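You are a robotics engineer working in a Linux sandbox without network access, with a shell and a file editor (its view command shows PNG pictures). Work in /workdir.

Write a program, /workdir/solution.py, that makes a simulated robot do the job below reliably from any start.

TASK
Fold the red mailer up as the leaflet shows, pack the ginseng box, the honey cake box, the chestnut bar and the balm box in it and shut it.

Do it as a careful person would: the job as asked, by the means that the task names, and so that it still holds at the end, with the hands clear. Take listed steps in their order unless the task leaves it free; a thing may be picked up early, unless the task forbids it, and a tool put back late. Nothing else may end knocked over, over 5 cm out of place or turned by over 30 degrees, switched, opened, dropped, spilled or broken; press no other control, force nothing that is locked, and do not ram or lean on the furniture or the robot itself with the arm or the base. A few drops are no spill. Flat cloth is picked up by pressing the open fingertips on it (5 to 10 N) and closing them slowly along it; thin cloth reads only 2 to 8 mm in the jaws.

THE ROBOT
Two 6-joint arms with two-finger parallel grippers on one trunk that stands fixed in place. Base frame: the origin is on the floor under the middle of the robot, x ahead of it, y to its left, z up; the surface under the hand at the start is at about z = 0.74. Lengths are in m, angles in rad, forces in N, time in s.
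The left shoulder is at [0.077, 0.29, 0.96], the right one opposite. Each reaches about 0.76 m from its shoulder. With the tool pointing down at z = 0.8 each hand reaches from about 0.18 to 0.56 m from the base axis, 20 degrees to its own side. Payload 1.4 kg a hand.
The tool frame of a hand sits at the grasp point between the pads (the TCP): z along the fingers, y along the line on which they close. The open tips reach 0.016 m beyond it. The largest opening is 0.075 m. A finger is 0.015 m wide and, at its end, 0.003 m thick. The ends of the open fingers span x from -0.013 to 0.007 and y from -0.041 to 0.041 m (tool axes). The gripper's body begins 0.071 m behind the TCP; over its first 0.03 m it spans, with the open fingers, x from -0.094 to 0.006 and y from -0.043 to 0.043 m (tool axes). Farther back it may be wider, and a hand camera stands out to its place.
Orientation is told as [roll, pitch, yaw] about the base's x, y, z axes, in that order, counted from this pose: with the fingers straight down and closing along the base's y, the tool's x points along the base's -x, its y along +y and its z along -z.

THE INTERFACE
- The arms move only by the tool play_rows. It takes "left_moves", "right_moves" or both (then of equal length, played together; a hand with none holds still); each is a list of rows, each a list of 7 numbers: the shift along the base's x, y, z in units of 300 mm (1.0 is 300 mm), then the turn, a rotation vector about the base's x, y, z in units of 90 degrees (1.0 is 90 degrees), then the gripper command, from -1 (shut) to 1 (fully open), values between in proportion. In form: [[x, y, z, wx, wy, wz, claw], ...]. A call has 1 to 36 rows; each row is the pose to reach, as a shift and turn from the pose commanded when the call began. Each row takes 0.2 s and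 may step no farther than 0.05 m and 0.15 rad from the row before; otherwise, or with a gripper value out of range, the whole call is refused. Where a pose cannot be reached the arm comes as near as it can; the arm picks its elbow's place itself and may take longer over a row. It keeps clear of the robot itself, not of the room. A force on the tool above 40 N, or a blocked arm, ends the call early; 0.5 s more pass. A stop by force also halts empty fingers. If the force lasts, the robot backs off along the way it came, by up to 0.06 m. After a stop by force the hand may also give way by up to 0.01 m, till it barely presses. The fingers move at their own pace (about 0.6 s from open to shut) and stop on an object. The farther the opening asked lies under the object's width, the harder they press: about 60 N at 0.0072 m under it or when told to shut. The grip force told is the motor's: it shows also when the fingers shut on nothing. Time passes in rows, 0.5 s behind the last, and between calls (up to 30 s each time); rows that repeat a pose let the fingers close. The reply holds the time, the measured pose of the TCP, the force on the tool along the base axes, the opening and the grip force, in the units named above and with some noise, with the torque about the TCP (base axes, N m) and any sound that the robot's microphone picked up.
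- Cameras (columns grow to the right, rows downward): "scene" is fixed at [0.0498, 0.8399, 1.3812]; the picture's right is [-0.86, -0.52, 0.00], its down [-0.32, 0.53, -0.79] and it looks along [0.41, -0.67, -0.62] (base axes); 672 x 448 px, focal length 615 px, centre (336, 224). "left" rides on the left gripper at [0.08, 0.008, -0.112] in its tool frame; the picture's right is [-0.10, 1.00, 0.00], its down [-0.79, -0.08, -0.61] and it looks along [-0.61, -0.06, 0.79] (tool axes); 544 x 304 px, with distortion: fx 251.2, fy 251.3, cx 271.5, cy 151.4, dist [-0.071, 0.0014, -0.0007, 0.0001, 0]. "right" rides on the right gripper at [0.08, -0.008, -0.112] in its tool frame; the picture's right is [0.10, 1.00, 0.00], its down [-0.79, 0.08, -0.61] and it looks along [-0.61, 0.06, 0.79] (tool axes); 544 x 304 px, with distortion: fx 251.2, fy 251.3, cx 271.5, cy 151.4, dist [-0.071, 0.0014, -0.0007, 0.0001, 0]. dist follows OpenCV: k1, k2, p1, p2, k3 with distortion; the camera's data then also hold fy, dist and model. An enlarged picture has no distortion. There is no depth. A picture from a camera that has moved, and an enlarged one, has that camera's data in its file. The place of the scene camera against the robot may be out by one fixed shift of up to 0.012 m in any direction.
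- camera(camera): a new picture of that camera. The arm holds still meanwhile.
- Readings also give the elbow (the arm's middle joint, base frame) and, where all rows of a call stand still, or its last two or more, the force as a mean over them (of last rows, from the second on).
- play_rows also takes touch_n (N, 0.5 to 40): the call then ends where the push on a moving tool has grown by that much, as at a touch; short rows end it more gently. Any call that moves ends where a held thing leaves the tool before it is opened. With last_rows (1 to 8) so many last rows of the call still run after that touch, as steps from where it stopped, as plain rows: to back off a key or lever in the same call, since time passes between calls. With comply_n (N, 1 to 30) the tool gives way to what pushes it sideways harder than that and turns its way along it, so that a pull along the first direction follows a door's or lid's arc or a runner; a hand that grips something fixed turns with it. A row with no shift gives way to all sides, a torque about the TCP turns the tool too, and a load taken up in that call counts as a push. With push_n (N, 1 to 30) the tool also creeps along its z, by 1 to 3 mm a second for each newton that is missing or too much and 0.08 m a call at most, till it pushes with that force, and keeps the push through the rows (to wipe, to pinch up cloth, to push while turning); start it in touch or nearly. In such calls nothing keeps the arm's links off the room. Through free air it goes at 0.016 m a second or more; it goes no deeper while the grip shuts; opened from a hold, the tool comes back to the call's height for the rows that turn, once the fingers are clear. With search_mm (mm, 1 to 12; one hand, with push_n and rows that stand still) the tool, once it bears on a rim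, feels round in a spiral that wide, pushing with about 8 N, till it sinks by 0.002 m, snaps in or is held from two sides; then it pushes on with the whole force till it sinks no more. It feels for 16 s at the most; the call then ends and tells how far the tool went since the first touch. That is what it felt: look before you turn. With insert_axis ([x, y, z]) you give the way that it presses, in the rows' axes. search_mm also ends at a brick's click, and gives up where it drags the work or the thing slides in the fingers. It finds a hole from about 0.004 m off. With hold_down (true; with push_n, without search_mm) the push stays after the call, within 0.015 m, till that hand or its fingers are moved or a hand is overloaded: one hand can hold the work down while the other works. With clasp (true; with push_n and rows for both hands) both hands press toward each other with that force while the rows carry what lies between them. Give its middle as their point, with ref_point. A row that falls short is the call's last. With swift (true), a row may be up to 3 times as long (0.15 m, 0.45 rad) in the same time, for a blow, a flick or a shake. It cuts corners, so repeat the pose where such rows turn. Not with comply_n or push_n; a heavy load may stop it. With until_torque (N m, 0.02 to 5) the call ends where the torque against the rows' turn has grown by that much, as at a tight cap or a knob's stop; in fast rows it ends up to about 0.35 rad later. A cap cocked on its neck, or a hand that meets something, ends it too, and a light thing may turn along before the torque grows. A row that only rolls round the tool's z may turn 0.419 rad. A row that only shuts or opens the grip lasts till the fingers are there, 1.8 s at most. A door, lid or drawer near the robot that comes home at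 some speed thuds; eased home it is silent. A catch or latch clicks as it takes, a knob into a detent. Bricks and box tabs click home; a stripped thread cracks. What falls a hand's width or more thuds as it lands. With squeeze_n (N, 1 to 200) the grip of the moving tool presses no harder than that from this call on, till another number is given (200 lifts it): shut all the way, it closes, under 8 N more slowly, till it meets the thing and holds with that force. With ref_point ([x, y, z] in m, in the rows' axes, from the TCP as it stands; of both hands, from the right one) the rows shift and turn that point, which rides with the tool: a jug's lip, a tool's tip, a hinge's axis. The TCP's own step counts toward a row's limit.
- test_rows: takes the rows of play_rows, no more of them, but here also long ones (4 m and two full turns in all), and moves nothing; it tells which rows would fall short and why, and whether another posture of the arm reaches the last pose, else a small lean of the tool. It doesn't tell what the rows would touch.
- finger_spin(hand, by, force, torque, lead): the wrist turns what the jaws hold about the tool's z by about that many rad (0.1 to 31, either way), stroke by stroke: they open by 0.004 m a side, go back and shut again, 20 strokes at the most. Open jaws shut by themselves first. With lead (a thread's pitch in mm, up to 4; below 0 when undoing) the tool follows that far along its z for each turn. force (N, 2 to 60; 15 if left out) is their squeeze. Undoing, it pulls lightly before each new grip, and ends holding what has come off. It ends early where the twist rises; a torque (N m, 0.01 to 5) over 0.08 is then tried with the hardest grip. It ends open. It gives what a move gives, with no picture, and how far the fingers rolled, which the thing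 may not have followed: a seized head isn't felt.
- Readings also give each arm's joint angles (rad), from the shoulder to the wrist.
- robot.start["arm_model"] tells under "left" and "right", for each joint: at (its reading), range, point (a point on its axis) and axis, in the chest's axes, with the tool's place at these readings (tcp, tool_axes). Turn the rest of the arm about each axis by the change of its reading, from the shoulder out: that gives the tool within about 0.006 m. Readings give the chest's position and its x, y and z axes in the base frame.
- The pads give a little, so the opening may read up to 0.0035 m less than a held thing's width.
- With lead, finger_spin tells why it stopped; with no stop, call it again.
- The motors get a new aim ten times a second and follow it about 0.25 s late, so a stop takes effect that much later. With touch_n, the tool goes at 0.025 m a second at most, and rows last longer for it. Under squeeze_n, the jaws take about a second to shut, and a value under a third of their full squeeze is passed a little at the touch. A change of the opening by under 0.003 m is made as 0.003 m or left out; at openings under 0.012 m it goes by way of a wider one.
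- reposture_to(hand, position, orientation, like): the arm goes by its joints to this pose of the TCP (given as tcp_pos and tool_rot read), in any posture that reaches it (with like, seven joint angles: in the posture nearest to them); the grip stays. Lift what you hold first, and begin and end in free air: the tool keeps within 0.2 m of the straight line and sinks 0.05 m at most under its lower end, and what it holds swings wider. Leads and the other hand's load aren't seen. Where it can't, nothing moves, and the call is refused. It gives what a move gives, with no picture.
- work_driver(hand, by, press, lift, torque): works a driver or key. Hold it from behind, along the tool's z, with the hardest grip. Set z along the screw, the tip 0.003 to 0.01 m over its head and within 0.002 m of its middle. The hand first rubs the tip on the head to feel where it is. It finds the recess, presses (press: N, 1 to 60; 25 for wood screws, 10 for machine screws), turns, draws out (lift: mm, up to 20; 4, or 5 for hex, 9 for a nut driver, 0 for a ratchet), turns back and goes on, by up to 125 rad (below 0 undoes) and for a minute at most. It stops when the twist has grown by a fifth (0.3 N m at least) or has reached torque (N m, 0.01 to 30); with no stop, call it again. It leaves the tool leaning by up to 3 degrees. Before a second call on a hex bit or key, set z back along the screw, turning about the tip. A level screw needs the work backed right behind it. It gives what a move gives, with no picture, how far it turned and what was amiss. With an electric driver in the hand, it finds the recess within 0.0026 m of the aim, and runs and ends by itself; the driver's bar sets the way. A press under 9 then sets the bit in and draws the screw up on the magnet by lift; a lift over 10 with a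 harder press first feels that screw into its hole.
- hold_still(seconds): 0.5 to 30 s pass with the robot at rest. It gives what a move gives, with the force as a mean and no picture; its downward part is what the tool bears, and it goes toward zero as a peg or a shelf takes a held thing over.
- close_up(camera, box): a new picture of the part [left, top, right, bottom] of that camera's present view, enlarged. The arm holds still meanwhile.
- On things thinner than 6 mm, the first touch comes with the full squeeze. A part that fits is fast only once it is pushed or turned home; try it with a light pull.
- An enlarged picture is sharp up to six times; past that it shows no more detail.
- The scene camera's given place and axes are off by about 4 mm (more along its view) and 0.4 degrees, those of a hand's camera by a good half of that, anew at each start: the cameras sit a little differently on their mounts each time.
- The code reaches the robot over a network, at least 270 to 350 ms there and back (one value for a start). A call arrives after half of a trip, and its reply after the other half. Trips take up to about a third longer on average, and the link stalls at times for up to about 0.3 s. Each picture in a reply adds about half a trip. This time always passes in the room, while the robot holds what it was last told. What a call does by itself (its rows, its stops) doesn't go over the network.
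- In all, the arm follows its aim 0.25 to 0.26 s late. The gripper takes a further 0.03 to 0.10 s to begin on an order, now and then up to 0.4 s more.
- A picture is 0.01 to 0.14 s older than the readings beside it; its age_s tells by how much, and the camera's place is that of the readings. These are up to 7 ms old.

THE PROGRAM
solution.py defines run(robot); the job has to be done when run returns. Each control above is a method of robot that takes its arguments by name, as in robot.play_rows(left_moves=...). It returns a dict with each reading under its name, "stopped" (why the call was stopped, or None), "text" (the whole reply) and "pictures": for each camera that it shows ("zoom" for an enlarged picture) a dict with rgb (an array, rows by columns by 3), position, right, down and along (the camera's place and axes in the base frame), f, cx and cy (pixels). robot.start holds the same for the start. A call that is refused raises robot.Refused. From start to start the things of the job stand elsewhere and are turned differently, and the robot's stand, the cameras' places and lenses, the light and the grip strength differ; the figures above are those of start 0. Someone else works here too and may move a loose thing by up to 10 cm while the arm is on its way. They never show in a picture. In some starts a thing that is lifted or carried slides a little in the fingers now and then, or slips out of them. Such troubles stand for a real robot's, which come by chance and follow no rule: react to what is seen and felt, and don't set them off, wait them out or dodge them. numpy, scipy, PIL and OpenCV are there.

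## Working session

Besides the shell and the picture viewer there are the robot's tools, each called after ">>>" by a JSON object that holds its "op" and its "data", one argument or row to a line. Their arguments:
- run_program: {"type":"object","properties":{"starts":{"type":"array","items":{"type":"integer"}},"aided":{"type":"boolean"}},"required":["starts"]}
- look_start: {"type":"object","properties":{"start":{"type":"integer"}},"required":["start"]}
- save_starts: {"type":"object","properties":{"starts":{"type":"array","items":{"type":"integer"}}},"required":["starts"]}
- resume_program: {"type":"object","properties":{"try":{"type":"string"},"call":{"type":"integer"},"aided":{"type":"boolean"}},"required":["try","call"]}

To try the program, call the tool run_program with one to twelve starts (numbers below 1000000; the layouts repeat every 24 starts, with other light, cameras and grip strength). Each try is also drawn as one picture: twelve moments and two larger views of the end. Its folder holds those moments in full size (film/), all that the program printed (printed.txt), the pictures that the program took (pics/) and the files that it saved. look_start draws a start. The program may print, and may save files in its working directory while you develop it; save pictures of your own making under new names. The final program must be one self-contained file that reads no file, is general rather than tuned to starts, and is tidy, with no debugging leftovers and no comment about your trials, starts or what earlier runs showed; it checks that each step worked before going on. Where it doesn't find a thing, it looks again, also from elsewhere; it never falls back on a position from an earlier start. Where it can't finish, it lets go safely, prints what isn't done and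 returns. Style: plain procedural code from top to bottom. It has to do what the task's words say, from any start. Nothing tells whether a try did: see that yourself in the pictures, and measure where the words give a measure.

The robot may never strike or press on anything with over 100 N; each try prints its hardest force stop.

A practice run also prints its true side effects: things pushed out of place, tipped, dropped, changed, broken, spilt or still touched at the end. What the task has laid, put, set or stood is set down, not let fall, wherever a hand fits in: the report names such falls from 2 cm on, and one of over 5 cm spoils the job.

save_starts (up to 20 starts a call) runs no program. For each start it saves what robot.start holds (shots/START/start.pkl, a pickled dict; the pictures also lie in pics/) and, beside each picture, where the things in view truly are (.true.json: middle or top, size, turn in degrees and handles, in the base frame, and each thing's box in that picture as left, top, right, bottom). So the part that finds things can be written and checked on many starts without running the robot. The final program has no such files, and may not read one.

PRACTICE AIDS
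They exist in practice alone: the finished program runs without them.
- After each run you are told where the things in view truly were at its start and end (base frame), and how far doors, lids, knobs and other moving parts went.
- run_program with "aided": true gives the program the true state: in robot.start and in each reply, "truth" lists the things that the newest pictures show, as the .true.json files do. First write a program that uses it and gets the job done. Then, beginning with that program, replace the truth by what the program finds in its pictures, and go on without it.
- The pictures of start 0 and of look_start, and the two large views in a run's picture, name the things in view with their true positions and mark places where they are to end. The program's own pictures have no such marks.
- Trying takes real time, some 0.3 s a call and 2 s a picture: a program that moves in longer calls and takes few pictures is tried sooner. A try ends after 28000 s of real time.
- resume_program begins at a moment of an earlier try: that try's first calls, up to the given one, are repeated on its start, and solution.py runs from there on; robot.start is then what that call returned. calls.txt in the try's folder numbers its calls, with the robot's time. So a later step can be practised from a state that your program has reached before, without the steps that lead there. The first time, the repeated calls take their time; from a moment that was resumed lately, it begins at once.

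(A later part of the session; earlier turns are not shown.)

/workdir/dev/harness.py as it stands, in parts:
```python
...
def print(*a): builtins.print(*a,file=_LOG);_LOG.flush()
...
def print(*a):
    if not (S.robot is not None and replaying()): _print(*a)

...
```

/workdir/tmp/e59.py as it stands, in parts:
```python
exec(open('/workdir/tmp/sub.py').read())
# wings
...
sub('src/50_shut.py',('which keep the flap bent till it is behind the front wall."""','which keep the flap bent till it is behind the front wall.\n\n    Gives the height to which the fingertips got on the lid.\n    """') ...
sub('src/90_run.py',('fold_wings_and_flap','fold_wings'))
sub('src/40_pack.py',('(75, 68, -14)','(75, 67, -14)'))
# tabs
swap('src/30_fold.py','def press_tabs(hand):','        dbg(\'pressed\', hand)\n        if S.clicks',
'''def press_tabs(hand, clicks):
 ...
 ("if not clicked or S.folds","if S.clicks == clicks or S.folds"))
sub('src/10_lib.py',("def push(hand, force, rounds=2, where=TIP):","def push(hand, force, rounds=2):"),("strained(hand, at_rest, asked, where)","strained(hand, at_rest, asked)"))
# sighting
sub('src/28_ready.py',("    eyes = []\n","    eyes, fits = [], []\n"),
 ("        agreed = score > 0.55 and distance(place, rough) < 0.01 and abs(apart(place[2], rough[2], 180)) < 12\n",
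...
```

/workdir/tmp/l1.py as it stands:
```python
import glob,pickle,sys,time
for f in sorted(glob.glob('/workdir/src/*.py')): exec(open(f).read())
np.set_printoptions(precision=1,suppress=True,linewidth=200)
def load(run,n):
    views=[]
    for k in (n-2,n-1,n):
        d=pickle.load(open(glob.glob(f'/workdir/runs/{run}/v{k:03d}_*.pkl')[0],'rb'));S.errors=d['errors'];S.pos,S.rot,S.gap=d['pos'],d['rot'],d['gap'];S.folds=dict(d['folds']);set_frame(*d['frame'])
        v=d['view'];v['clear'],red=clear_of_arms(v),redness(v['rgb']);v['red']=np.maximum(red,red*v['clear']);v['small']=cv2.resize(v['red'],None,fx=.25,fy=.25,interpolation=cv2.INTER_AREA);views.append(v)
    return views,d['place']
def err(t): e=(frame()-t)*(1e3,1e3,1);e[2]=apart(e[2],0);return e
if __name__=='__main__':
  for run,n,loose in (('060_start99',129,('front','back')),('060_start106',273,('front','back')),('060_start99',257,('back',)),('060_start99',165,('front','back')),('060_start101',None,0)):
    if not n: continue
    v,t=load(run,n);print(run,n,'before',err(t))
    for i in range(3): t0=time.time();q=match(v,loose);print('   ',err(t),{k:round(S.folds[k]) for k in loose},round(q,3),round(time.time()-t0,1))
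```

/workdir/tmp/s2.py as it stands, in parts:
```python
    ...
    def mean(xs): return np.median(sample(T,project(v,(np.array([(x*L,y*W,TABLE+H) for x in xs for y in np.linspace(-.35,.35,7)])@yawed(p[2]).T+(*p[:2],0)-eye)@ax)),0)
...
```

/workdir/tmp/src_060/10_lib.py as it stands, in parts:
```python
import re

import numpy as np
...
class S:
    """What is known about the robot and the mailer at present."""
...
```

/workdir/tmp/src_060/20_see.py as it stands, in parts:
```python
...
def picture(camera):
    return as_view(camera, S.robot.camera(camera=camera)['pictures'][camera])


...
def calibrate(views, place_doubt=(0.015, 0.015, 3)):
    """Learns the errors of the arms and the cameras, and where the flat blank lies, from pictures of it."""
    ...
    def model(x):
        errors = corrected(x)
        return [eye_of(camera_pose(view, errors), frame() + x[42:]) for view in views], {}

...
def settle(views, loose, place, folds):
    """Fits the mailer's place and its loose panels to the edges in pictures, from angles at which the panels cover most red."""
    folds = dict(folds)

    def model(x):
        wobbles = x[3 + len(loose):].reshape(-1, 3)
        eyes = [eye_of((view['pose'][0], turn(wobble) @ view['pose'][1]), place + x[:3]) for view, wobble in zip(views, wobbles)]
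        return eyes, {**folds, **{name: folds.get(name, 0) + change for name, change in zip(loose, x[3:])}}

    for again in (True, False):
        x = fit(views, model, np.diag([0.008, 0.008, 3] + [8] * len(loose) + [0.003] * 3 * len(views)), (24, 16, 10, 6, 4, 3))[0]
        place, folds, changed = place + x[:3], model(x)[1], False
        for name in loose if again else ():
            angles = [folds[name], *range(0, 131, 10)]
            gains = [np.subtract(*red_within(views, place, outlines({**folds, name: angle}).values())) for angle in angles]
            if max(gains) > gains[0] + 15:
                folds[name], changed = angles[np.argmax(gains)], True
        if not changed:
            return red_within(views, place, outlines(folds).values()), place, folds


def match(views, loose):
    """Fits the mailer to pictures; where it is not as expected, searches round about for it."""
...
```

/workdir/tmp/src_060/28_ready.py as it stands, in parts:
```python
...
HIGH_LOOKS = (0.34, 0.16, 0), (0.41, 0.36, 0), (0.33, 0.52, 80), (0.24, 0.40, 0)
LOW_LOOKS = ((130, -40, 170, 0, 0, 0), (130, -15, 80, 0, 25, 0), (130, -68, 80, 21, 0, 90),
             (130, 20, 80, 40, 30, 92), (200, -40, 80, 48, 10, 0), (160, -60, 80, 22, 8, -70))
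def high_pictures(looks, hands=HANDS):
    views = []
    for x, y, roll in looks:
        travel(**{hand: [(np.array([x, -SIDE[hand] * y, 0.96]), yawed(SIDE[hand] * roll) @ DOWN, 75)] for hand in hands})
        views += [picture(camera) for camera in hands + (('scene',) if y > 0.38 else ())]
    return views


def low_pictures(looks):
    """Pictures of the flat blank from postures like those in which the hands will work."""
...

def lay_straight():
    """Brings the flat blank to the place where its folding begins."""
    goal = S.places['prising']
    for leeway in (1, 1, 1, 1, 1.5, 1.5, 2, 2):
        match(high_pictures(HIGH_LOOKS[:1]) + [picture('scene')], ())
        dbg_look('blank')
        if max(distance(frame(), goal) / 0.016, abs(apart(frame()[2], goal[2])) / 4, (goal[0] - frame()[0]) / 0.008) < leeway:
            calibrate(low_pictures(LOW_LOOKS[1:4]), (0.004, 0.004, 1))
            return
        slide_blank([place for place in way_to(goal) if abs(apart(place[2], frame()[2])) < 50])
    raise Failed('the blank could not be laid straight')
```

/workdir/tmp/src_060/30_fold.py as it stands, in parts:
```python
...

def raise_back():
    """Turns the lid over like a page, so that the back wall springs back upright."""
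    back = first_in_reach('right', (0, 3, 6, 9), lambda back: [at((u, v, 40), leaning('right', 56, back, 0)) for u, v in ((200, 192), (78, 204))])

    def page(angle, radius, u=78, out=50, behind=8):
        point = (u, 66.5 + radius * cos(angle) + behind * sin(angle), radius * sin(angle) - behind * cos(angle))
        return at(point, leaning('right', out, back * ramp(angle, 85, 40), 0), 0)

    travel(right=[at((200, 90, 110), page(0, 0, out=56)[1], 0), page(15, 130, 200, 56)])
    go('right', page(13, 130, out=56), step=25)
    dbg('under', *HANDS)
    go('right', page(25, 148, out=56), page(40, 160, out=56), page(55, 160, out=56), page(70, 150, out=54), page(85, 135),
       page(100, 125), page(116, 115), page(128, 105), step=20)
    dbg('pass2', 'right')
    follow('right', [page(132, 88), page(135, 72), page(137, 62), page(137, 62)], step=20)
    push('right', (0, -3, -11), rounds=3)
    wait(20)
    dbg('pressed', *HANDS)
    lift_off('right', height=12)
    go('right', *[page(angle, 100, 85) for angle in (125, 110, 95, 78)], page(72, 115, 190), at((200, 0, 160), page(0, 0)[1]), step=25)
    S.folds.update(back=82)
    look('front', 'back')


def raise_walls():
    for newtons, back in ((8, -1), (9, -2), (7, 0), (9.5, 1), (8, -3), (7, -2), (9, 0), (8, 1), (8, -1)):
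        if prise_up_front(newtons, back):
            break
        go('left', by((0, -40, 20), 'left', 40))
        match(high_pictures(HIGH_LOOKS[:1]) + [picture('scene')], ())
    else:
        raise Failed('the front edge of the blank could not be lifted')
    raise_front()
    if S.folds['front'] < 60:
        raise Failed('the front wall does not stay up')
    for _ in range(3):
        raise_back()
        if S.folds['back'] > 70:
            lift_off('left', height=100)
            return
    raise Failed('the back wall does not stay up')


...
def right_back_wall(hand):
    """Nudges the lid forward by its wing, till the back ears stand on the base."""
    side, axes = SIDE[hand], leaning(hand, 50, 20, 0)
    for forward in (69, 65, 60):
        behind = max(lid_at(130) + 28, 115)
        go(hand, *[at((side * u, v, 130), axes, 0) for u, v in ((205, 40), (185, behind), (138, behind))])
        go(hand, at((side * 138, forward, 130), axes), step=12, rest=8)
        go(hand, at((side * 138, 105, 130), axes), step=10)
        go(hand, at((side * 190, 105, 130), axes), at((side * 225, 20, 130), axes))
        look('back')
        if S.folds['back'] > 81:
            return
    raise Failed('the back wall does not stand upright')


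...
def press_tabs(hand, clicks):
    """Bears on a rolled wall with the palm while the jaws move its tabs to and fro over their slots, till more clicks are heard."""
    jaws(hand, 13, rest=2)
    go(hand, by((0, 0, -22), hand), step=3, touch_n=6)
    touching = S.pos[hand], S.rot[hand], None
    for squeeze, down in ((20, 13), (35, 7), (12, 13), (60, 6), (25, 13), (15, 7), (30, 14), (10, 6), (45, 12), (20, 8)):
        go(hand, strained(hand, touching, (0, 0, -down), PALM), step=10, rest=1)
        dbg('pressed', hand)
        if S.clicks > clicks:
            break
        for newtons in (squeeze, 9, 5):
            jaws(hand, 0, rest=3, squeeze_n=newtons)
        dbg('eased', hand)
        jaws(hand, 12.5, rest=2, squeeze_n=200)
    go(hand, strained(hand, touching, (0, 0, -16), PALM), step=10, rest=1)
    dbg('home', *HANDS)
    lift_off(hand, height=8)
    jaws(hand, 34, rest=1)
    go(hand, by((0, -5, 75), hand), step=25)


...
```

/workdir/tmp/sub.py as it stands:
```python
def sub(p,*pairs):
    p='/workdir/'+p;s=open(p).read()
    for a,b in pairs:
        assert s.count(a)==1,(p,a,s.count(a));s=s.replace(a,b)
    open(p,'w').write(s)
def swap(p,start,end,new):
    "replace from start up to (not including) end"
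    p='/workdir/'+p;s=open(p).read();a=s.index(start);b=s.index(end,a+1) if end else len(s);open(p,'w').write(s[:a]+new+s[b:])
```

```bash
cd /workdir; python3 - <<'E'
exec(open('/workdir/tmp/sub.py').read())
sub('src/20_see.py',("    for again in (True, False):\n","    for again in (True, True, True, False):\n"),
("        place, folds, changed = place + x[:3], model(x)[1], False\n","        place, folds, changed = place + x[:3], model(x)[1], again and np.abs(x[:3] / (0.004, 0.004, 2)).max() > 1\n"))
sub('src/28_ready.py',("            calibrate(low_pictures(LOW_LOOKS[1:4]), (0.004, 0.004, 1))\n",""))
sub('src/90_run.py',("    lay_straight()\n","    lay_straight()\n    calibrate(low_pictures(LOW_LOOKS[1:4]), (0.004, 0.004, 1))\n"))
sub('src/30_fold.py',("def raise_back():","def raise_back(most):"),
("[page(132, 88), page(135, 72), page(137, 62), page(137, 62)]","[page(most - 5, 88), page(most - 2, 72), page(most, 62), page(most, 62)]"),
("((8, -1), (9, -2), (7, 0), (9.5, 1), (8, -3), (7, -2), (9, 0), (8, 1), (8, -1))","((8, -1), (9, -2), (9.5, 1), (7, 0), (10, 0), (8, -3), (9, 1), (7, -2), (9.5, -1))"),
("""        match(high_pictures(HIGH_LOOKS[:1]) + [picture('scene')], ())
    else:""","""        lay_straight()
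    else:"""),
("""    for _ in range(3):
        raise_back()
        if S.folds['back'] > 70:
""","""    for most, enough in ((137, 81.5), (141, 80), (141, 74)):
        raise_back(most)
        if S.folds['back'] > enough:
"""),
("""    for forward in (69, 65, 60):""","""    for forward, enough in ((69, 81), (65, 80), (60, 76)):"""),
("""        if S.folds['back'] > 81:
            return""","""        if S.folds['back'] > enough:
            return"""),
("((20, 13), (35, 7), (12, 13), (60, 6), (25, 13), (15, 7), (30, 14), (10, 6), (45, 12), (20, 8)):",
 "zip((20, 35, 12, 60, 25, 15) * 3, (13, 7, 13, 6, 13, 18, 18, 18, 18, 7, 14, 18, 20, 20, 20, 8, 20, 20)):"))
E
cat > tmp/l2.py <<'E'
import glob,re,pickle,sys,os
os.environ['OMP_NUM_THREADS']='1';os.environ['OPENBLAS_NUM_THREADS']='1'
exec(open('/workdir/tmp/l1.py').read().split("if __name__")[0]);cv2.setNumThreads(1)
from multiprocessing import Pool
J=[]
for d in sorted(glob.glob('/workdir/runs/060_start*')):
    for l in open(d+'/log.txt'):
        m=re.match(r'look [\d.]+ #(\d+) t\d+ err \[([^]]*)\] (.*)',l)
        if m: J.append((d.split('/')[-1],int(m[1]),[float(x) for x in m[2].split()],[(a.strip(),int(b),int(c)) for a,b,c in re.findall(r'([a-z ]+)=(-?\d+)/(-?\d+)',m[3])]))
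def f(j):
    v,t=load(j[0],j[1]);b=err(t);match(v,[x[0] for x in j[3]]);return j,b,err(t),[round(S.folds[x[0]]) for x in j[3]]
if __name__=='__main__':
    R=Pool(os.cpu_count()).map(f,J,4)
    O=np.array([r[0][2] for r in R]);N=np.array([r[2] for r in R]);print(len(R),'rms old',np.sqrt((O**2).mean(0)).round(2).tolist(),'new',np.sqrt((N**2).mean(0)).round(2).tolist())
    for j,b,e,a in R:
        if np.abs(e-j[2]).max()>1.3 or any(abs(x[1]-y)>2 for x,y in zip(j[3],a)): print(j[0][4:],j[1],'before',b,'old',j[2],'new',e,j[3],a)
E
nproc; time python3 tmp/l2.py
```

```text
2
258 rms old [1.3, 1.65, 0.52] new [1.2, 1.4, 0.47]
start106 273 before [10.7  9.3 18.8] old [7.9, -14.4, 3.4] new [ 1.8 -5.2  0.8] [('front', 83, 83), ('back', 32, 33)] [84, 33]
start108 316 before [-1.6 -1.8 -1.4] old [1.3, -2.1, 0.9] new [ 1.3 -0.6  0.8] [('back', 89, 88), ('right outer', 90, 90)] [89, 89]
start99 129 before [-5.3 -0.4  7.7] old [5.8, -4.5, 1.8] new [ 4.4 -2.9  1.2] [('front', 80, 82), ('back', 35, 37)] [80, 34]
real	8m0.727s
user	15m31.319s
sys	0m5.131s
```

```bash
cd /workdir
cat > final.sh <<'E'
#!/bin/bash
cd /workdir; cat src/*.py | grep -vE '^\s*(dbg|dbg_look|dbg_item|dbg_plan|dbg_items|snap)\(' > tmp/final.py; python3 -m py_compile tmp/final.py && cp tmp/final.py solution.py; wc solution.py; grep -nE 'dbg|snap|truth|open\(' solution.py
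python3 - <<'P'
import ast,re,builtins
s=open('/workdir/solution.py').read();t=ast.parse(s)
names=[n.name for n in t.body if isinstance(n,(ast.FunctionDef,ast.ClassDef))]+[x.id for n in t.body if isinstance(n,ast.Assign) for g in n.targets for x in ast.walk(g) if isinstance(x,ast.Name)]
loads={n.id for n in ast.walk(t) if isinstance(n,ast.Name) and isinstance(n.ctx,ast.Load)}
print('unused',[n for n in names if n not in loads],'dups',[n for n in set(names) if names.count(n)>1])
for f in [n for n in t.body if isinstance(n,ast.FunctionDef)]:
    st={n.id for n in ast.walk(f) if isinstance(n,ast.Name) and isinstance(n.ctx,ast.Store)}|{a.arg for n in ast.walk(f) if isinstance(n,ast.arguments) for a in n.args};ld={n.id for n in ast.walk(f) if isinstance(n,ast.Name) and isinstance(n.ctx,ast.Load)}
    if st-ld-{'_'}: print('  unused in',f.name,st-ld-{'_'})
    inner={n.name for n in ast.walk(f) if isinstance(n,ast.FunctionDef)}|{a.arg for n in ast.walk(f) if isinstance(n,ast.arguments) for a in (n.vararg,n.kwarg) if a}|{n.name for n in ast.walk(f) if isinstance(n,ast.ExceptHandler)}
    und=ld-st-inner-set(names)-set(dir(builtins))-{'re','np','cv2','block_diag','Rotation'}
    if und: print('  UNDEFINED in',f.name,und)
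print('longest',max(map(len,s.split('\n'))))
P
E
chmod +x final.sh; python3 - <<'E'
exec(open('/workdir/tmp/sub.py').read())
sub('src/10_lib.py',("import re\n",'''"""Folds a red mailer from its flat blank, packs four small boxes into it and shuts it.

The blank also serves as the pattern on which the arms and the cameras are calibrated. Card springs back, so each
crease is bent past the angle at which it is to stay. Between the steps, a model of the mailer is fitted to new pictures.
"""
import re
'''))
E
./b.sh dev/full.py 3 10; ./final.sh
```

```text
layout 3
  time 857 cpu 26 [ 420.  -20. -102.] [ 378.  -20. -100.]
layout 10
  10: slab=6(l2)
  time 884 cpu 26 [ 400.  -45. -102.] [ 378.  -20. -100.]
 1701 11293 84412 solution.py
unused ['run'] dups []
  UNDEFINED in lift_off {'height'}
  UNDEFINED in put_in {'step'}
longest 158
```

>>> {"op": "run_program", "data": {
  "starts": [120,124,127,128,129,131,133,136,139,140,141,143],
  "aided": false
}}

```text
start 120: the program ran to its end; ended at 1305 s after 589 calls; force stops 0; side effects: none; picture: runs/062_start120/film.png
truly, at the start (base frame, m): red mailer middle [0.444, -0.078, 0.741], turned 23.0 degrees; ginseng box middle [0.359, 0.316, 0.749], turned -20.0 degrees; red mailer inside top [0.442, -0.074, 0.743], turned 23.0 degrees; honey cake box middle [0.338, 0.445, 0.749], turned 140.0 degrees; chestnut bar middle [0.307, -0.317, 0.748], turned 8.0 degrees; balm box middle [0.469, -0.316, 0.749], turned 74.0 degrees; red mailer left front ear middle [0.358, -0.22, 0.741], turned to -0.0 degrees (shut 90.0, open 0.0); red mailer left outer wall middle [0.315, -0.133, 0.741], turned to 0.0 degrees (shut 90.0, open 0.0); red mailer left wall top middle [0.283, -0.147, 0.741],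 turned to 0.0 degrees (shut 90.0, open 0.0); red mailer front wall middle [0.482, -0.168, 0.741], turned to 0.0 degrees (shut 90.0, open 0.0); red mailer left inner wall middle [0.251, -0.161, 0.741], turned to 0.0 degrees (shut 90.0, open 0.0); red mailer left back ear middle [0.282, -0.042, 0.741], turned to 0.0 degrees (shut 90.0, open 0.0); red mailer tuck flap middle [0.331, 0.186, 0.741], turned to -0.0 degrees (shut 90.0, open 0.0); red mailer lid middle [0.367, 0.101, 0.741], turned to 0.0 degrees (shut 90.0, open 0.0); red mailer left lid wing middle [0.256, 0.055, 0.741], turned to 0.0 degrees (shut 90.0, open 0.0); red mailer back wall middle [0.405, 0.012, 0.741], turned to -0.0 degrees (shut 90.0, open 0.0)
truly, at the end (base frame, m): red mailer left wall top middle [0.387, 0.118, 0.805], turned to 88.4 degrees (shut 90.0, open 0.0); red mailer right wall top middle [0.37, -0.092, 0.805], turned to 89.4 degrees (shut 90.0, open 0.0); green lead middle [0.347, -0.575, 0.743]; red mailer left outer wall middle [0.387, 0.121, 0.773], turned to 89.6 degrees (shut 90.0, open 0.0); red mailer left lid wing middle [0.386, 0.11, 0.779], turned to 89.1 degrees (shut 90.0, open 0.0); red mailer left inner wall middle [0.387, 0.114, 0.774], turned to 90.9 degrees (shut 90.0, open 0.0); mailer leaflet middle [0.608, 0.393, 0.873], turned -87.0 degrees; green plug middle [0.453, -0.549, 0.746], turned -90.0 degrees; red mailer right outer wall middle [0.37, -0.095, 0.773], turned to 89.6 degrees (shut 90.0, open 0.0); red mailer right inner wall middle [0.37, -0.088, 0.774], turned to 90.0 degrees (shut 90.0, open 0.0); red mailer right lid wing middle [0.371, -0.084, 0.779], turned to 89.1 degrees (shut 90.0, open 0.0); red plug middle [0.348, -0.641, 0.746], turned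 -90.0 degrees; green plug middle [0.453, -0.601, 0.746], turned -90.0 degrees; red lead middle [0.242, -0.667, 0.743]; red mailer lid middle [0.379, 0.013, 0.802], turned to 91.3 degrees (shut 90.0, open 0.0); red mailer front wall middle [0.312, 0.019, 0.773], turned to 89.4 degrees (shut 90.0, open 0.0)
truly, parts that move: red mailer left front ear turns from 90 (shut) to 0 (open) degrees: -0 at the start, -7 to 151.5 on the way, 89.6 at the end; red mailer left outer wall turns from 90 (shut) to 0 (open) degrees: 0 at the start, -0.1 to 90.4 on the way, 89.6 at the end; red mailer left wall top turns from 90 (shut) to 0 (open) degrees: 0 at the start, -0.2 to 98.7 on the way, 88.4 at the end; red mailer front wall turns from 90 (shut) to 0 (open) degrees: 0 at the start, -0.2 to 138.2 on the way, 89.4 at the end; red mailer left inner wall turns from 90 (shut) to 0 (open) degrees: 0 at the start, 0 to 109.2 on the way, 90.9 at the end; red mailer left back ear turns from 90 (shut) to 0 (open) degrees: 0 at the start, -13.8 to 150 on the way, 89.6 at the end; red mailer tuck flap turns from 90 (shut) to 0 (open) degrees: -0 at the start, -0 to 113.8 on the way, 88.3 at the end; red mailer lid turns from 90 (shut) to 0 (open) degrees: 0 at the start, -7.9 to 91.3 on the way, 91.3 at the end
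The mailer is folded, packed and shut.

start 124: the program ran to its end; ended at 1165 s after 535 calls; force stops 0; side effects: none; picture: runs/062_start124/film.png
truly, at the start (base frame, m): red mailer middle [0.437, 0.072, 0.741], turned -101.0 degrees; ginseng box middle [0.336, 0.356, 0.749], turned 108.0 degrees; red mailer inside top [0.441, 0.071, 0.743], turned -101.0 degrees; honey cake box middle [0.514, 0.486, 0.749], turned -152.0 degrees; chestnut bar middle [0.524, -0.254, 0.748], turned -3.0 degrees; balm box middle [0.578, -0.348, 0.749], turned 5.0 degrees; red mailer left front ear middle [0.367, 0.222, 0.741], turned to -0.0 degrees (shut 90.0, open 0.0); red mailer front wall middle [0.341, 0.09, 0.741], turned to 0.0 degrees (shut 90.0, open 0.0); red mailer left outer wall middle [0.463, 0.209, 0.741], turned to 0.0 degrees (shut 90.0, open 0.0); red mailer left wall top middle [0.469, 0.244, 0.741], turned to 0.0 degrees (shut 90.0, open 0.0); red mailer right front ear middle [0.317, -0.043, 0.741], turned to -0.0 degrees (shut 90.0, open 0.0); red mailer left inner wall middle [0.475, 0.277, 0.741], turned to 0.0 degrees (shut 90.0, open 0.0); red mailer right wall top middle [0.405, -0.1, 0.741], turned to 0.0 degrees (shut 90.0, open 0.0); red mailer right inner wall middle [0.398, -0.134, 0.741], turned to 0.0 degrees (shut 90.0, open 0.0); red mailer right outer wall middle [0.411, -0.066, 0.741], turned to 0.0 degrees (shut 90.0, open 0.0); red mailer left back ear middle [0.557, 0.186, 0.741], turned to 0.0 degrees (shut 90.0, open 0.0)
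truly, at the end (base frame, m): red mailer left wall top middle [0.381, 0.113, 0.805], turned to 88.8 degrees (shut 90.0, open 0.0); red mailer right wall top middle [0.363, -0.096, 0.805], turned to 89.5 degrees (shut 90.0, open 0.0); red mailer left outer wall middle [0.381, 0.117, 0.773], turned to 89.6 degrees (shut 90.0, open 0.0); red mailer left inner wall middle [0.38, 0.11, 0.774], turned to 90.6 degrees (shut 90.0, open 0.0); red mailer left lid wing middle [0.38, 0.105, 0.779], turned to 91.5 degrees (shut 90.0, open 0.0); red mailer right outer wall middle [0.363, -0.1, 0.773], turned to 89.6 degrees (shut 90.0, open 0.0); red mailer right inner wall middle [0.363, -0.092, 0.774], turned to 89.9 degrees (shut 90.0, open 0.0); red mailer right lid wing middle [0.364, -0.087, 0.779], turned to 91.7 degrees (shut 90.0, open 0.0); green lead middle [0.447, -0.575, 0.743]; red lead middle [0.342, -0.667, 0.743]; green plug middle [0.553, -0.549, 0.746], turned -90.0 degrees; red plug middle [0.448, -0.641, 0.746], turned -90.0 degrees; red mailer lid middle [0.373, 0.009, 0.802], turned to 91.5 degrees (shut 90.0, open 0.0); red mailer front wall middle [0.305, 0.014, 0.773], turned to 89.4 degrees (shut 90.0, open 0.0); red mailer tuck flap middle [0.308, 0.014, 0.772], turned to 88.1 degrees (shut 90.0, open 0.0); green plug middle [0.553, -0.601, 0.746], turned -90.0 degrees
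truly, parts that move: red mailer left front ear turns from 90 (shut) to 0 (open) degrees: -0 at the start, -4.2 to 152.6 on the way, 89.6 at the end; red mailer front wall turns from 90 (shut) to 0 (open) degrees: 0 at the start, -0.3 to 136.7 on the way, 89.4 at the end; red mailer left outer wall turns from 90 (shut) to 0 (open) degrees: 0 at the start, -0.1 to 90.4 on the way, 89.6 at the end; red mailer left wall top turns from 90 (shut) to 0 (open) degrees: 0 at the start, -0.2 to 98.8 on the way, 88.8 at the end; red mailer right front ear turns from 90 (shut) to 0 (open) degrees: -0 at the start, -4.2 to 151.4 on the way, 89.6 at the end; red mailer left inner wall turns from 90 (shut) to 0 (open) degrees: 0 at the start, 0 to 108.3 on the way, 90.6 at the end; red mailer right wall top turns from 90 (shut) to 0 (open) degrees: 0 at the start, -0.3 to 98.7 on the way, 89.5 at the end; red mailer right inner wall turns from 90 (shut) to 0 (open) degrees: 0 at the start, -0.5 to 102.5 on the way, 89.9 at the end
The mailer is folded, packed and shut.

start 127: the program ran to its end; ended at 1096 s after 514 calls; force stops 0; side effects: none; picture: runs/062_start127/film.png
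truly, at the start (base frame, m): red mailer middle [0.368, 0.07, 0.741], turned -109.0 degrees; ginseng box middle [0.333, 0.462, 0.749], turned 101.0 degrees; red mailer inside top [0.372, 0.068, 0.743], turned -109.0 degrees; honey cake box middle [0.482, 0.386, 0.749], turned -125.0 degrees; chestnut bar middle [0.478, -0.203, 0.748], turned -138.0 degrees; balm box middle [0.652, -0.196, 0.749], turned -88.0 degrees; red mailer left front ear middle [0.32, 0.229, 0.741], turned to -0.0 degrees (shut 90.0, open 0.0); red mailer left outer wall middle [0.414, 0.202, 0.741], turned to 0.0 degrees (shut 90.0, open 0.0); red mailer left wall top middle [0.425, 0.235, 0.741], turned to 0.0 degrees (shut 90.0, open 0.0); red mailer left inner wall middle [0.436, 0.268, 0.741], turned to 0.0 degrees (shut 90.0, open 0.0); red mailer front wall middle [0.276, 0.101, 0.741], turned to 0.0 degrees (shut 90.0, open 0.0); red mailer left back ear middle [0.503, 0.166, 0.741], turned to 0.0 degrees (shut 90.0, open 0.0); red mailer back wall middle [0.461, 0.038, 0.741], turned to -0.0 degrees (shut 90.0, open 0.0); green lead middle [0.397, -0.525, 0.743]; red plug middle [0.398, -0.591, 0.746], turned -90.0 degrees; red lead middle [0.292, -0.617, 0.743]
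truly, at the end (base frame, m): green lead middle [0.397, -0.525, 0.743]; red mailer left wall top middle [0.386, 0.12, 0.805], turned to 89.4 degrees (shut 90.0, open 0.0); red mailer right wall top middle [0.37, -0.09, 0.805], turned to 89.1 degrees (shut 90.0, open 0.0); red mailer left outer wall middle [0.386, 0.123, 0.773], turned to 89.6 degrees (shut 90.0, open 0.0); red mailer left inner wall middle [0.386, 0.116, 0.774], turned to 89.9 degrees (shut 90.0, open 0.0); red mailer left lid wing middle [0.386, 0.111, 0.779], turned to 90.4 degrees (shut 90.0, open 0.0); red mailer right outer wall middle [0.37, -0.094, 0.773], turned to 89.6 degrees (shut 90.0, open 0.0); red mailer right inner wall middle [0.371, -0.086, 0.774], turned to 90.2 degrees (shut 90.0, open 0.0); red mailer right lid wing middle [0.371, -0.082, 0.779], turned to 90.4 degrees (shut 90.0, open 0.0); green plug middle [0.503, -0.499, 0.746], turned -90.0 degrees; red plug middle [0.398, -0.591, 0.746], turned -90.0 degrees; red lead middle [0.292, -0.617, 0.743]; green plug middle [0.503, -0.551, 0.746], turned -90.0 degrees; red plug middle [0.398, -0.643, 0.746], turned -90.0 degrees; red mailer lid middle [0.379, 0.015, 0.802], turned to 91.3 degrees (shut 90.0, open 0.0); red mailer front wall middle [0.312, 0.02, 0.773], turned to 89.4 degrees (shut 90.0, open 0.0)
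truly, parts that move: red mailer left front ear turns from 90 (shut) to 0 (open) degrees: -0 at the start, -9.5 to 153.7 on the way, 89.6 at the end; red mailer left outer wall turns from 90 (shut) to 0 (open) degrees: 0 at the start, -0.1 to 90.4 on the way, 89.6 at the end; red mailer left wall top turns from 90 (shut) to 0 (open) degrees: 0 at the start, -0.1 to 99.4 on the way, 89.4 at the end; red mailer left inner wall turns from 90 (shut) to 0 (open) degrees: 0 at the start, 0 to 105.1 on the way, 89.9 at the end; red mailer front wall turns from 90 (shut) to 0 (open) degrees: 0 at the start, 0 to 139.5 on the way, 89.4 at the end; red mailer left back ear turns from 90 (shut) to 0 (open) degrees: 0 at the start, -25.4 to 150.8 on the way, 89.6 at the end; red mailer back wall turns from 90 (shut) to 0 (open) degrees: -0 at the start, -0 to 146.6 on the way, 90.7 at the end; red mailer right inner wall turns from 90 (shut) to 0 (open) degrees: 0 at the start, 0 to 108.2 on the way, 90.2 at the end
The mailer is folded, packed and shut.

start 128: the program ran to its end; ended at 1258 s after 553 calls; force stops 0; side effects: none; picture: runs/062_start128/film.png
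truly, at the start (base frame, m): red mailer middle [0.316, 0.038, 0.741], turned -99.0 degrees; ginseng box middle [0.409, 0.498, 0.749], turned 3.0 degrees; red mailer inside top [0.32, 0.037, 0.743], turned -99.0 degrees; honey cake box middle [0.459, 0.327, 0.749], turned 115.0 degrees; chestnut bar middle [0.42, -0.255, 0.748], turned -152.0 degrees; balm box middle [0.544, -0.379, 0.749], turned 41.0 degrees; red mailer left inner wall middle [0.348, 0.245, 0.741], turned to 0.0 degrees (shut 90.0, open 0.0); red mailer left wall top middle [0.342, 0.211, 0.741], turned to 0.0 degrees (shut 90.0, open 0.0); red mailer right outer wall middle [0.295, -0.101, 0.741], turned to 0.0 degrees (shut 90.0, open 0.0); red mailer left outer wall middle [0.337, 0.176, 0.741], turned to 0.0 degrees (shut 90.0, open 0.0); red mailer right wall top middle [0.29, -0.135, 0.741], turned to 0.0 degrees (shut 90.0, open 0.0); red mailer right back ear middle [0.391, -0.11, 0.741], turned to 0.0 degrees (shut 90.0, open 0.0); red mailer right inner wall middle [0.284, -0.169, 0.741], turned to 0.0 degrees (shut 90.0, open 0.0); red mailer left back ear middle [0.432, 0.156, 0.741], turned to 0.0 degrees (shut 90.0, open 0.0); red mailer left front ear middle [0.241, 0.186, 0.741], turned to -0.0 degrees (shut 90.0, open 0.0); red mailer right front ear middle [0.2, -0.081, 0.741], turned to -0.0 degrees (shut 90.0, open 0.0)
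truly, at the end (base frame, m): red mailer left wall top middle [0.384, 0.118, 0.805], turned to 89.6 degrees (shut 90.0, open 0.0); red mailer right wall top middle [0.369, -0.091, 0.805], turned to 88.8 degrees (shut 90.0, open 0.0); red mailer left outer wall middle [0.384, 0.122, 0.773], turned to 89.6 degrees (shut 90.0, open 0.0); green lead middle [0.347, -0.575, 0.743]; red mailer left inner wall middle [0.384, 0.115, 0.774], turned to 89.7 degrees (shut 90.0, open 0.0); red mailer left lid wing middle [0.383, 0.11, 0.779], turned to 90.1 degrees (shut 90.0, open 0.0); red mailer right outer wall middle [0.368, -0.095, 0.773], turned to 89.6 degrees (shut 90.0, open 0.0); green plug middle [0.453, -0.549, 0.746], turned -90.0 degrees; red mailer right inner wall middle [0.369, -0.088, 0.774], turned to 90.6 degrees (shut 90.0, open 0.0); red mailer right lid wing middle [0.369, -0.083, 0.779], turned to 91.4 degrees (shut 90.0, open 0.0); mailer leaflet middle [0.632, 0.425, 0.873], turned -90.0 degrees; red plug middle [0.348, -0.641, 0.746], turned -90.0 degrees; green plug middle [0.453, -0.601, 0.746], turned -90.0 degrees; red lead middle [0.242, -0.667, 0.743]; red mailer lid middle [0.377, 0.013, 0.802], turned to 91.1 degrees (shut 90.0, open 0.0); red mailer front wall middle [0.31, 0.018, 0.773], turned to 89.3 degrees (shut 90.0, open 0.0)
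truly, parts that move: red mailer left inner wall turns from 90 (shut) to 0 (open) degrees: 0 at the start, 0 to 106.3 on the way, 89.7 at the end; red mailer left wall top turns from 90 (shut) to 0 (open) degrees: 0 at the start, -0.1 to 99.1 on the way, 89.6 at the end; red mailer right outer wall turns from 90 (shut) to 0 (open) degrees: 0 at the start, 0 to 90.4 on the way, 89.6 at the end; red mailer left outer wall turns from 90 (shut) to 0 (open) degrees: 0 at the start, -0.1 to 90.4 on the way, 89.6 at the end; red mailer right wall top turns from 90 (shut) to 0 (open) degrees: 0 at the start, -0.1 to 89.3 on the way, 88.8 at the end; red mailer right back ear turns from 90 (shut) to 0 (open) degrees: 0 at the start, -24.4 to 152.6 on the way, 89.6 at the end; red mailer right inner wall turns from 90 (shut) to 0 (open) degrees: 0 at the start, 0 to 109.4 on the way, 90.6 at the end; red mailer left back ear turns from 90 (shut) to 0 (open) degrees: 0 at the start, -24.4 to 149.7 on the way, 89.6 at the end
The mailer is folded, packed and shut.

start 129: the program ran to its end; ended at 1079 s after 498 calls; force stops 0; side effects: none; picture: runs/062_start129/film.png
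truly, at the start (base frame, m): red mailer middle [0.415, -0.005, 0.741], turned -101.0 degrees; ginseng box middle [0.297, 0.29, 0.749], turned 129.0 degrees; red mailer inside top [0.419, -0.006, 0.743], turned -101.0 degrees; honey cake box middle [0.5, 0.316, 0.749], turned 163.0 degrees; chestnut bar middle [0.397, -0.38, 0.748], turned -159.0 degrees; balm box middle [0.519, -0.28, 0.749], turned -86.0 degrees; red mailer right front ear middle [0.295, -0.12, 0.741], turned to -0.0 degrees (shut 90.0, open 0.0); red mailer left front ear middle [0.345, 0.145, 0.741], turned to -0.0 degrees (shut 90.0, open 0.0); red mailer right outer wall middle [0.389, -0.143, 0.741], turned to 0.0 degrees (shut 90.0, open 0.0); red mailer right wall top middle [0.382, -0.177, 0.741], turned to 0.0 degrees (shut 90.0, open 0.0); red mailer front wall middle [0.319, 0.013, 0.741], turned to 0.0 degrees (shut 90.0, open 0.0); red mailer right inner wall middle [0.376, -0.211, 0.741], turned to 0.0 degrees (shut 90.0, open 0.0); red mailer left outer wall middle [0.441, 0.132, 0.741], turned to 0.0 degrees (shut 90.0, open 0.0); red mailer left wall top middle [0.448, 0.166, 0.741], turned to 0.0 degrees (shut 90.0, open 0.0); red mailer left inner wall middle [0.454, 0.2, 0.741], turned to 0.0 degrees (shut 90.0, open 0.0); red mailer right back ear middle [0.485, -0.156, 0.741], turned to 0.0 degrees (shut 90.0, open 0.0)
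truly, at the end (base frame, m): red mailer left wall top middle [0.381, 0.116, 0.805], turned to 87.4 degrees (shut 90.0, open 0.0); red mailer right wall top middle [0.367, -0.094, 0.805], turned to 89.0 degrees (shut 90.0, open 0.0); red mailer left outer wall middle [0.382, 0.119, 0.773], turned to 89.6 degrees (shut 90.0, open 0.0); red mailer left inner wall middle [0.381, 0.112, 0.774], turned to 91.9 degrees (shut 90.0, open 0.0); red mailer left lid wing middle [0.381, 0.108, 0.779], turned to 89.6 degrees (shut 90.0, open 0.0); red mailer right outer wall middle [0.366, -0.098, 0.773], turned to 89.6 degrees (shut 90.0, open 0.0); red mailer right inner wall middle [0.367, -0.091, 0.774], turned to 90.4 degrees (shut 90.0, open 0.0); red mailer right lid wing middle [0.367, -0.085, 0.779], turned to 91.8 degrees (shut 90.0, open 0.0); red mailer lid middle [0.375, 0.011, 0.802], turned to 91.5 degrees (shut 90.0, open 0.0); red mailer front wall middle [0.307, 0.015, 0.773], turned to 89.4 degrees (shut 90.0, open 0.0); mailer leaflet middle [0.679, 0.331, 0.873], turned -86.0 degrees; red mailer tuck flap middle [0.31, 0.015, 0.772], turned to 88.0 degrees (shut 90.0, open 0.0); green lead middle [0.397, -0.675, 0.743]; green plug middle [0.503, -0.649, 0.746], turned -90.0 degrees; red mailer back wall middle [0.44, 0.006, 0.773], turned to 90.5 degrees (shut 90.0, open 0.0)
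truly, parts that move: red mailer right front ear turns from 90 (shut) to 0 (open) degrees: -0 at the start, -6.7 to 91.9 on the way, 89.6 at the end; red mailer left front ear turns from 90 (shut) to 0 (open) degrees: -0 at the start, -6.7 to 91.2 on the way, 89.6 at the end; red mailer right outer wall turns from 90 (shut) to 0 (open) degrees: 0 at the start, 0 to 90.4 on the way, 89.6 at the end; red mailer right wall top turns from 90 (shut) to 0 (open) degrees: 0 at the start, 0 to 99.3 on the way, 89 at the end; red mailer front wall turns from 90 (shut) to 0 (open) degrees: 0 at the start, 0 to 138.1 on the way, 89.4 at the end; red mailer right inner wall turns from 90 (shut) to 0 (open) degrees: 0 at the start, 0 to 110.1 on the way, 90.4 at the end; red mailer left outer wall turns from 90 (shut) to 0 (open) degrees: 0 at the start, -0.1 to 90.5 on the way, 89.6 at the end; red mailer left wall top turns from 90 (shut) to 0 (open) degrees: 0 at the start, 0 to 98.8 on the way, 87.4 at the end
The mailer is folded, packed and shut.

start 131: the program ran to its end; ended at 1225 s after 549 calls; force stops 0; side effects: none; picture: runs/062_start131/film.png
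truly, at the start (base frame, m): red mailer middle [0.357, 0.045, 0.741], turned -99.0 degrees; ginseng box middle [0.255, 0.469, 0.749], turned -37.0 degrees; red mailer inside top [0.361, 0.044, 0.743], turned -99.0 degrees; honey cake box middle [0.356, 0.359, 0.749], turned 47.0 degrees; chestnut bar middle [0.302, -0.294, 0.748], turned 62.0 degrees; balm box middle [0.413, -0.261, 0.749], turned 11.0 degrees; red mailer left front ear middle [0.284, 0.194, 0.741], turned to -0.0 degrees (shut 90.0, open 0.0); red mailer left wall top middle [0.386, 0.217, 0.741], turned to 0.0 degrees (shut 90.0, open 0.0); red mailer left outer wall middle [0.38, 0.183, 0.741], turned to 0.0 degrees (shut 90.0, open 0.0); red mailer left inner wall middle [0.391, 0.251, 0.741], turned to 0.0 degrees (shut 90.0, open 0.0); red mailer right front ear middle [0.239, -0.072, 0.741], turned to -0.0 degrees (shut 90.0, open 0.0); red mailer left back ear middle [0.474, 0.162, 0.741], turned to 0.0 degrees (shut 90.0, open 0.0); red mailer front wall middle [0.26, 0.061, 0.741], turned to 0.0 degrees (shut 90.0, open 0.0); red mailer right outer wall middle [0.334, -0.093, 0.741], turned to 0.0 degrees (shut 90.0, open 0.0); red mailer right wall top middle [0.328, -0.128, 0.741], turned to 0.0 degrees (shut 90.0, open 0.0); red mailer right inner wall middle [0.323, -0.161, 0.741], turned to 0.0 degrees (shut 90.0, open 0.0)
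truly, at the end (base frame, m): red mailer left wall top middle [0.389, 0.117, 0.805], turned to 89.4 degrees (shut 90.0, open 0.0); red mailer right wall top middle [0.367, -0.092, 0.805], turned to 89.7 degrees (shut 90.0, open 0.0); green lead middle [0.347, -0.575, 0.743]; red mailer left outer wall middle [0.39, 0.121, 0.773], turned to 89.6 degrees (shut 90.0, open 0.0); red mailer left lid wing middle [0.389, 0.109, 0.779], turned to 89.5 degrees (shut 90.0, open 0.0); red mailer left inner wall middle [0.389, 0.113, 0.774], turned to 90.0 degrees (shut 90.0, open 0.0); green plug middle [0.453, -0.549, 0.746], turned -90.0 degrees; red mailer right outer wall middle [0.367, -0.095, 0.773], turned to 89.6 degrees (shut 90.0, open 0.0); red mailer right inner wall middle [0.368, -0.088, 0.774], turned to 89.7 degrees (shut 90.0, open 0.0); red mailer right lid wing middle [0.368, -0.084, 0.779], turned to 89.1 degrees (shut 90.0, open 0.0); mailer leaflet middle [0.625, 0.423, 0.873], turned -89.0 degrees; green plug middle [0.453, -0.601, 0.746], turned -90.0 degrees; red plug middle [0.348, -0.641, 0.746], turned -90.0 degrees; red lead middle [0.242, -0.667, 0.743]; red mailer lid middle [0.379, 0.013, 0.802], turned to 91.3 degrees (shut 90.0, open 0.0); red mailer front wall middle [0.312, 0.02, 0.773], turned to 89.4 degrees (shut 90.0, open 0.0)
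truly, parts that move: red mailer left front ear turns from 90 (shut) to 0 (open) degrees: -0 at the start, -8.2 to 151.8 on the way, 89.6 at the end; red mailer left wall top turns from 90 (shut) to 0 (open) degrees: 0 at the start, -0.1 to 99.1 on the way, 89.4 at the end; red mailer left outer wall turns from 90 (shut) to 0 (open) degrees: 0 at the start, -0.1 to 90.4 on the way, 89.6 at the end; red mailer left inner wall turns from 90 (shut) to 0 (open) degrees: 0 at the start, 0 to 104.8 on the way, 90 at the end; red mailer right front ear turns from 90 (shut) to 0 (open) degrees: -0 at the start, -8.2 to 91 on the way, 89.6 at the end; red mailer left back ear turns from 90 (shut) to 0 (open) degrees: 0 at the start, -14.6 to 149.8 on the way, 89.6 at the end; red mailer front wall turns from 90 (shut) to 0 (open) degrees: 0 at the start, 0 to 138.8 on the way, 89.4 at the end; red mailer right outer wall turns from 90 (shut) to 0 (open) degrees: 0 at the start, 0 to 90.4 on the way, 89.6 at the end
The mailer is folded, packed and shut.

start 133: the program ran to its end; ended at 1191 s after 544 calls; force stops 0; side effects: none; picture: runs/062_start133/film.png
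truly, at the start (base frame, m): red mailer middle [0.409, -0.024, 0.741], turned -96.0 degrees; ginseng box middle [0.357, 0.38, 0.749], turned 17.0 degrees; red mailer inside top [0.412, -0.024, 0.743], turned -96.0 degrees; honey cake box middle [0.482, 0.359, 0.749], turned -44.0 degrees; chestnut bar middle [0.397, -0.418, 0.748], turned -82.0 degrees; balm box middle [0.484, -0.366, 0.749], turned -136.0 degrees; red mailer left front ear middle [0.326, 0.12, 0.741], turned to -0.0 degrees (shut 90.0, open 0.0); red mailer right wall top middle [0.391, -0.198, 0.741], turned to 0.0 degrees (shut 90.0, open 0.0); red mailer right inner wall middle [0.387, -0.232, 0.741], turned to 0.0 degrees (shut 90.0, open 0.0); red mailer right outer wall middle [0.394, -0.163, 0.741], turned to 0.0 degrees (shut 90.0, open 0.0); red mailer right front ear middle [0.299, -0.148, 0.741], turned to -0.0 degrees (shut 90.0, open 0.0); red mailer left outer wall middle [0.423, 0.115, 0.741], turned to 0.0 degrees (shut 90.0, open 0.0); red mailer front wall middle [0.311, -0.014, 0.741], turned to 0.0 degrees (shut 90.0, open 0.0); red mailer left wall top middle [0.426, 0.15, 0.741], turned to 0.0 degrees (shut 90.0, open 0.0); red mailer left inner wall middle [0.43, 0.184, 0.741], turned to 0.0 degrees (shut 90.0, open 0.0); red mailer right back ear middle [0.491, -0.168, 0.741], turned to 0.0 degrees (shut 90.0, open 0.0)
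truly, at the end (base frame, m): red mailer left wall top middle [0.384, 0.112, 0.805], turned to 87.5 degrees (shut 90.0, open 0.0); red mailer right wall top middle [0.365, -0.098, 0.805], turned to 88.0 degrees (shut 90.0, open 0.0); red mailer left outer wall middle [0.384, 0.115, 0.773], turned to 89.6 degrees (shut 90.0, open 0.0); red mailer left inner wall middle [0.383, 0.108, 0.774], turned to 91.8 degrees (shut 90.0, open 0.0); red mailer left lid wing middle [0.383, 0.103, 0.779], turned to 91.2 degrees (shut 90.0, open 0.0); red mailer right outer wall middle [0.365, -0.101, 0.773], turned to 89.6 degrees (shut 90.0, open 0.0); red mailer right inner wall middle [0.366, -0.094, 0.774], turned to 91.3 degrees (shut 90.0, open 0.0); red mailer right lid wing middle [0.366, -0.088, 0.779], turned to 92.3 degrees (shut 90.0, open 0.0); green lead middle [0.397, -0.625, 0.743]; green plug middle [0.503, -0.599, 0.746], turned -90.0 degrees; mailer leaflet middle [0.671, 0.385, 0.873], turned -93.0 degrees; red mailer lid middle [0.375, 0.007, 0.802], turned to 91.5 degrees (shut 90.0, open 0.0); red mailer front wall middle [0.308, 0.013, 0.773], turned to 89.4 degrees (shut 90.0, open 0.0); red mailer tuck flap middle [0.311, 0.013, 0.772], turned to 88.1 degrees (shut 90.0, open 0.0); red plug middle [0.398, -0.691, 0.746], turned -90.0 degrees; green plug middle [0.503, -0.651, 0.746], turned -90.0 degrees
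truly, parts that move: red mailer left front ear turns from 90 (shut) to 0 (open) degrees: -0 at the start, -5.5 to 149.8 on the way, 89.6 at the end; red mailer right wall top turns from 90 (shut) to 0 (open) degrees: 0 at the start, -0.1 to 98.9 on the way, 88 at the end; red mailer right inner wall turns from 90 (shut) to 0 (open) degrees: 0 at the start, 0 to 91.3 on the way, 91.3 at the end; red mailer right outer wall turns from 90 (shut) to 0 (open) degrees: 0 at the start, -0.1 to 90.4 on the way, 89.6 at the end; red mailer right front ear turns from 90 (shut) to 0 (open) degrees: -0 at the start, -5.5 to 152.9 on the way, 89.6 at the end; red mailer left outer wall turns from 90 (shut) to 0 (open) degrees: 0 at the start, -0.1 to 90.4 on the way, 89.6 at the end; red mailer front wall turns from 90 (shut) to 0 (open) degrees: 0 at the start, -0.3 to 137.5 on the way, 89.4 at the end; red mailer left wall top turns from 90 (shut) to 0 (open) degrees: 0 at the start, -0.1 to 99.1 on the way, 87.5 at the end
The mailer is folded, packed and shut.

start 136: the program ran to its end; ended at 1483 s after 659 calls; force stops 0; side effects: none; picture: runs/062_start136/film.png
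truly, at the start (base frame, m): red mailer middle [0.4, -0.083, 0.741], turned -106.0 degrees; ginseng box middle [0.523, 0.196, 0.749], turned 108.0 degrees; red mailer inside top [0.404, -0.084, 0.743], turned -106.0 degrees; honey cake box middle [0.329, 0.297, 0.749], turned -70.0 degrees; chestnut bar middle [0.352, -0.452, 0.748], turned 134.0 degrees; balm box middle [0.618, -0.332, 0.749], turned -4.0 degrees; red mailer right wall top middle [0.353, -0.251, 0.741], turned to 0.0 degrees (shut 90.0, open 0.0); red mailer right outer wall middle [0.362, -0.217, 0.741], turned to 0.0 degrees (shut 90.0, open 0.0); red mailer right inner wall middle [0.343, -0.284, 0.741], turned to 0.0 degrees (shut 90.0, open 0.0); red mailer right front ear middle [0.27, -0.186, 0.741], turned to -0.0 degrees (shut 90.0, open 0.0); red mailer right back ear middle [0.457, -0.239, 0.741], turned to 0.0 degrees (shut 90.0, open 0.0); red mailer left front ear middle [0.343, 0.073, 0.741], turned to -0.0 degrees (shut 90.0, open 0.0); red mailer front wall middle [0.306, -0.056, 0.741], turned to 0.0 degrees (shut 90.0, open 0.0); red mailer left outer wall middle [0.438, 0.052, 0.741], turned to 0.0 degrees (shut 90.0, open 0.0); red mailer back wall middle [0.494, -0.109, 0.741], turned to -0.0 degrees (shut 90.0, open 0.0); red mailer left wall top middle [0.447, 0.086, 0.741], turned to 0.0 degrees (shut 90.0, open 0.0)
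truly, at the end (base frame, m): red mailer left wall top middle [0.387, 0.113, 0.805], turned to 86.7 degrees (shut 90.0, open 0.0); red mailer right wall top middle [0.37, -0.097, 0.805], turned to 89.7 degrees (shut 90.0, open 0.0); red mailer left outer wall middle [0.387, 0.116, 0.773], turned to 89.6 degrees (shut 90.0, open 0.0); red mailer left inner wall middle [0.386, 0.109, 0.774], turned to 92.6 degrees (shut 90.0, open 0.0); red mailer left lid wing middle [0.385, 0.104, 0.779], turned to 90.7 degrees (shut 90.0, open 0.0); red mailer right outer wall middle [0.37, -0.1, 0.773], turned to 89.6 degrees (shut 90.0, open 0.0); red mailer right inner wall middle [0.37, -0.093, 0.774], turned to 89.7 degrees (shut 90.0, open 0.0); red mailer right lid wing middle [0.37, -0.088, 0.779], turned to 91.4 degrees (shut 90.0, open 0.0); red mailer lid middle [0.379, 0.008, 0.802], turned to 90.9 degrees (shut 90.0, open 0.0); red mailer front wall middle [0.312, 0.013, 0.773], turned to 89.2 degrees (shut 90.0, open 0.0); red mailer tuck flap middle [0.315, 0.013, 0.772], turned to 88.7 degrees (shut 90.0, open 0.0); mailer leaflet middle [0.676, 0.315, 0.873], turned -92.0 degrees; green lead middle [0.397, -0.675, 0.743]; green plug middle [0.503, -0.649, 0.746], turned -90.0 degrees; red mailer back wall middle [0.444, 0.003, 0.773], turned to 91.1 degrees (shut 90.0, open 0.0)
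truly, parts that move: red mailer right wall top turns from 90 (shut) to 0 (open) degrees: 0 at the start, -0.1 to 99.4 on the way, 89.7 at the end; red mailer right outer wall turns from 90 (shut) to 0 (open) degrees: 0 at the start, -0.1 to 90.4 on the way, 89.6 at the end; red mailer right inner wall turns from 90 (shut) to 0 (open) degrees: 0 at the start, 0 to 109.1 on the way, 89.7 at the end; red mailer right front ear turns from 90 (shut) to 0 (open) degrees: -0 at the start, -6.1 to 154.1 on the way, 89.6 at the end; red mailer right back ear turns from 90 (shut) to 0 (open) degrees: 0 at the start, -19.4 to 151 on the way, 89.6 at the end; red mailer left front ear turns from 90 (shut) to 0 (open) degrees: -0 at the start, -6.1 to 154.5 on the way, 89.6 at the end; red mailer front wall turns from 90 (shut) to 0 (open) degrees: 0 at the start, -0.1 to 137.8 on the way, 89.2 at the end; red mailer left outer wall turns from 90 (shut) to 0 (open) degrees: 0 at the start, -0.1 to 90.4 on the way, 89.6 at the end
The mailer is folded, packed and shut.

start 139: the program ran to its end; ended at 1092 s after 498 calls; force stops 0; side effects: none; picture: runs/062_start139/film.png
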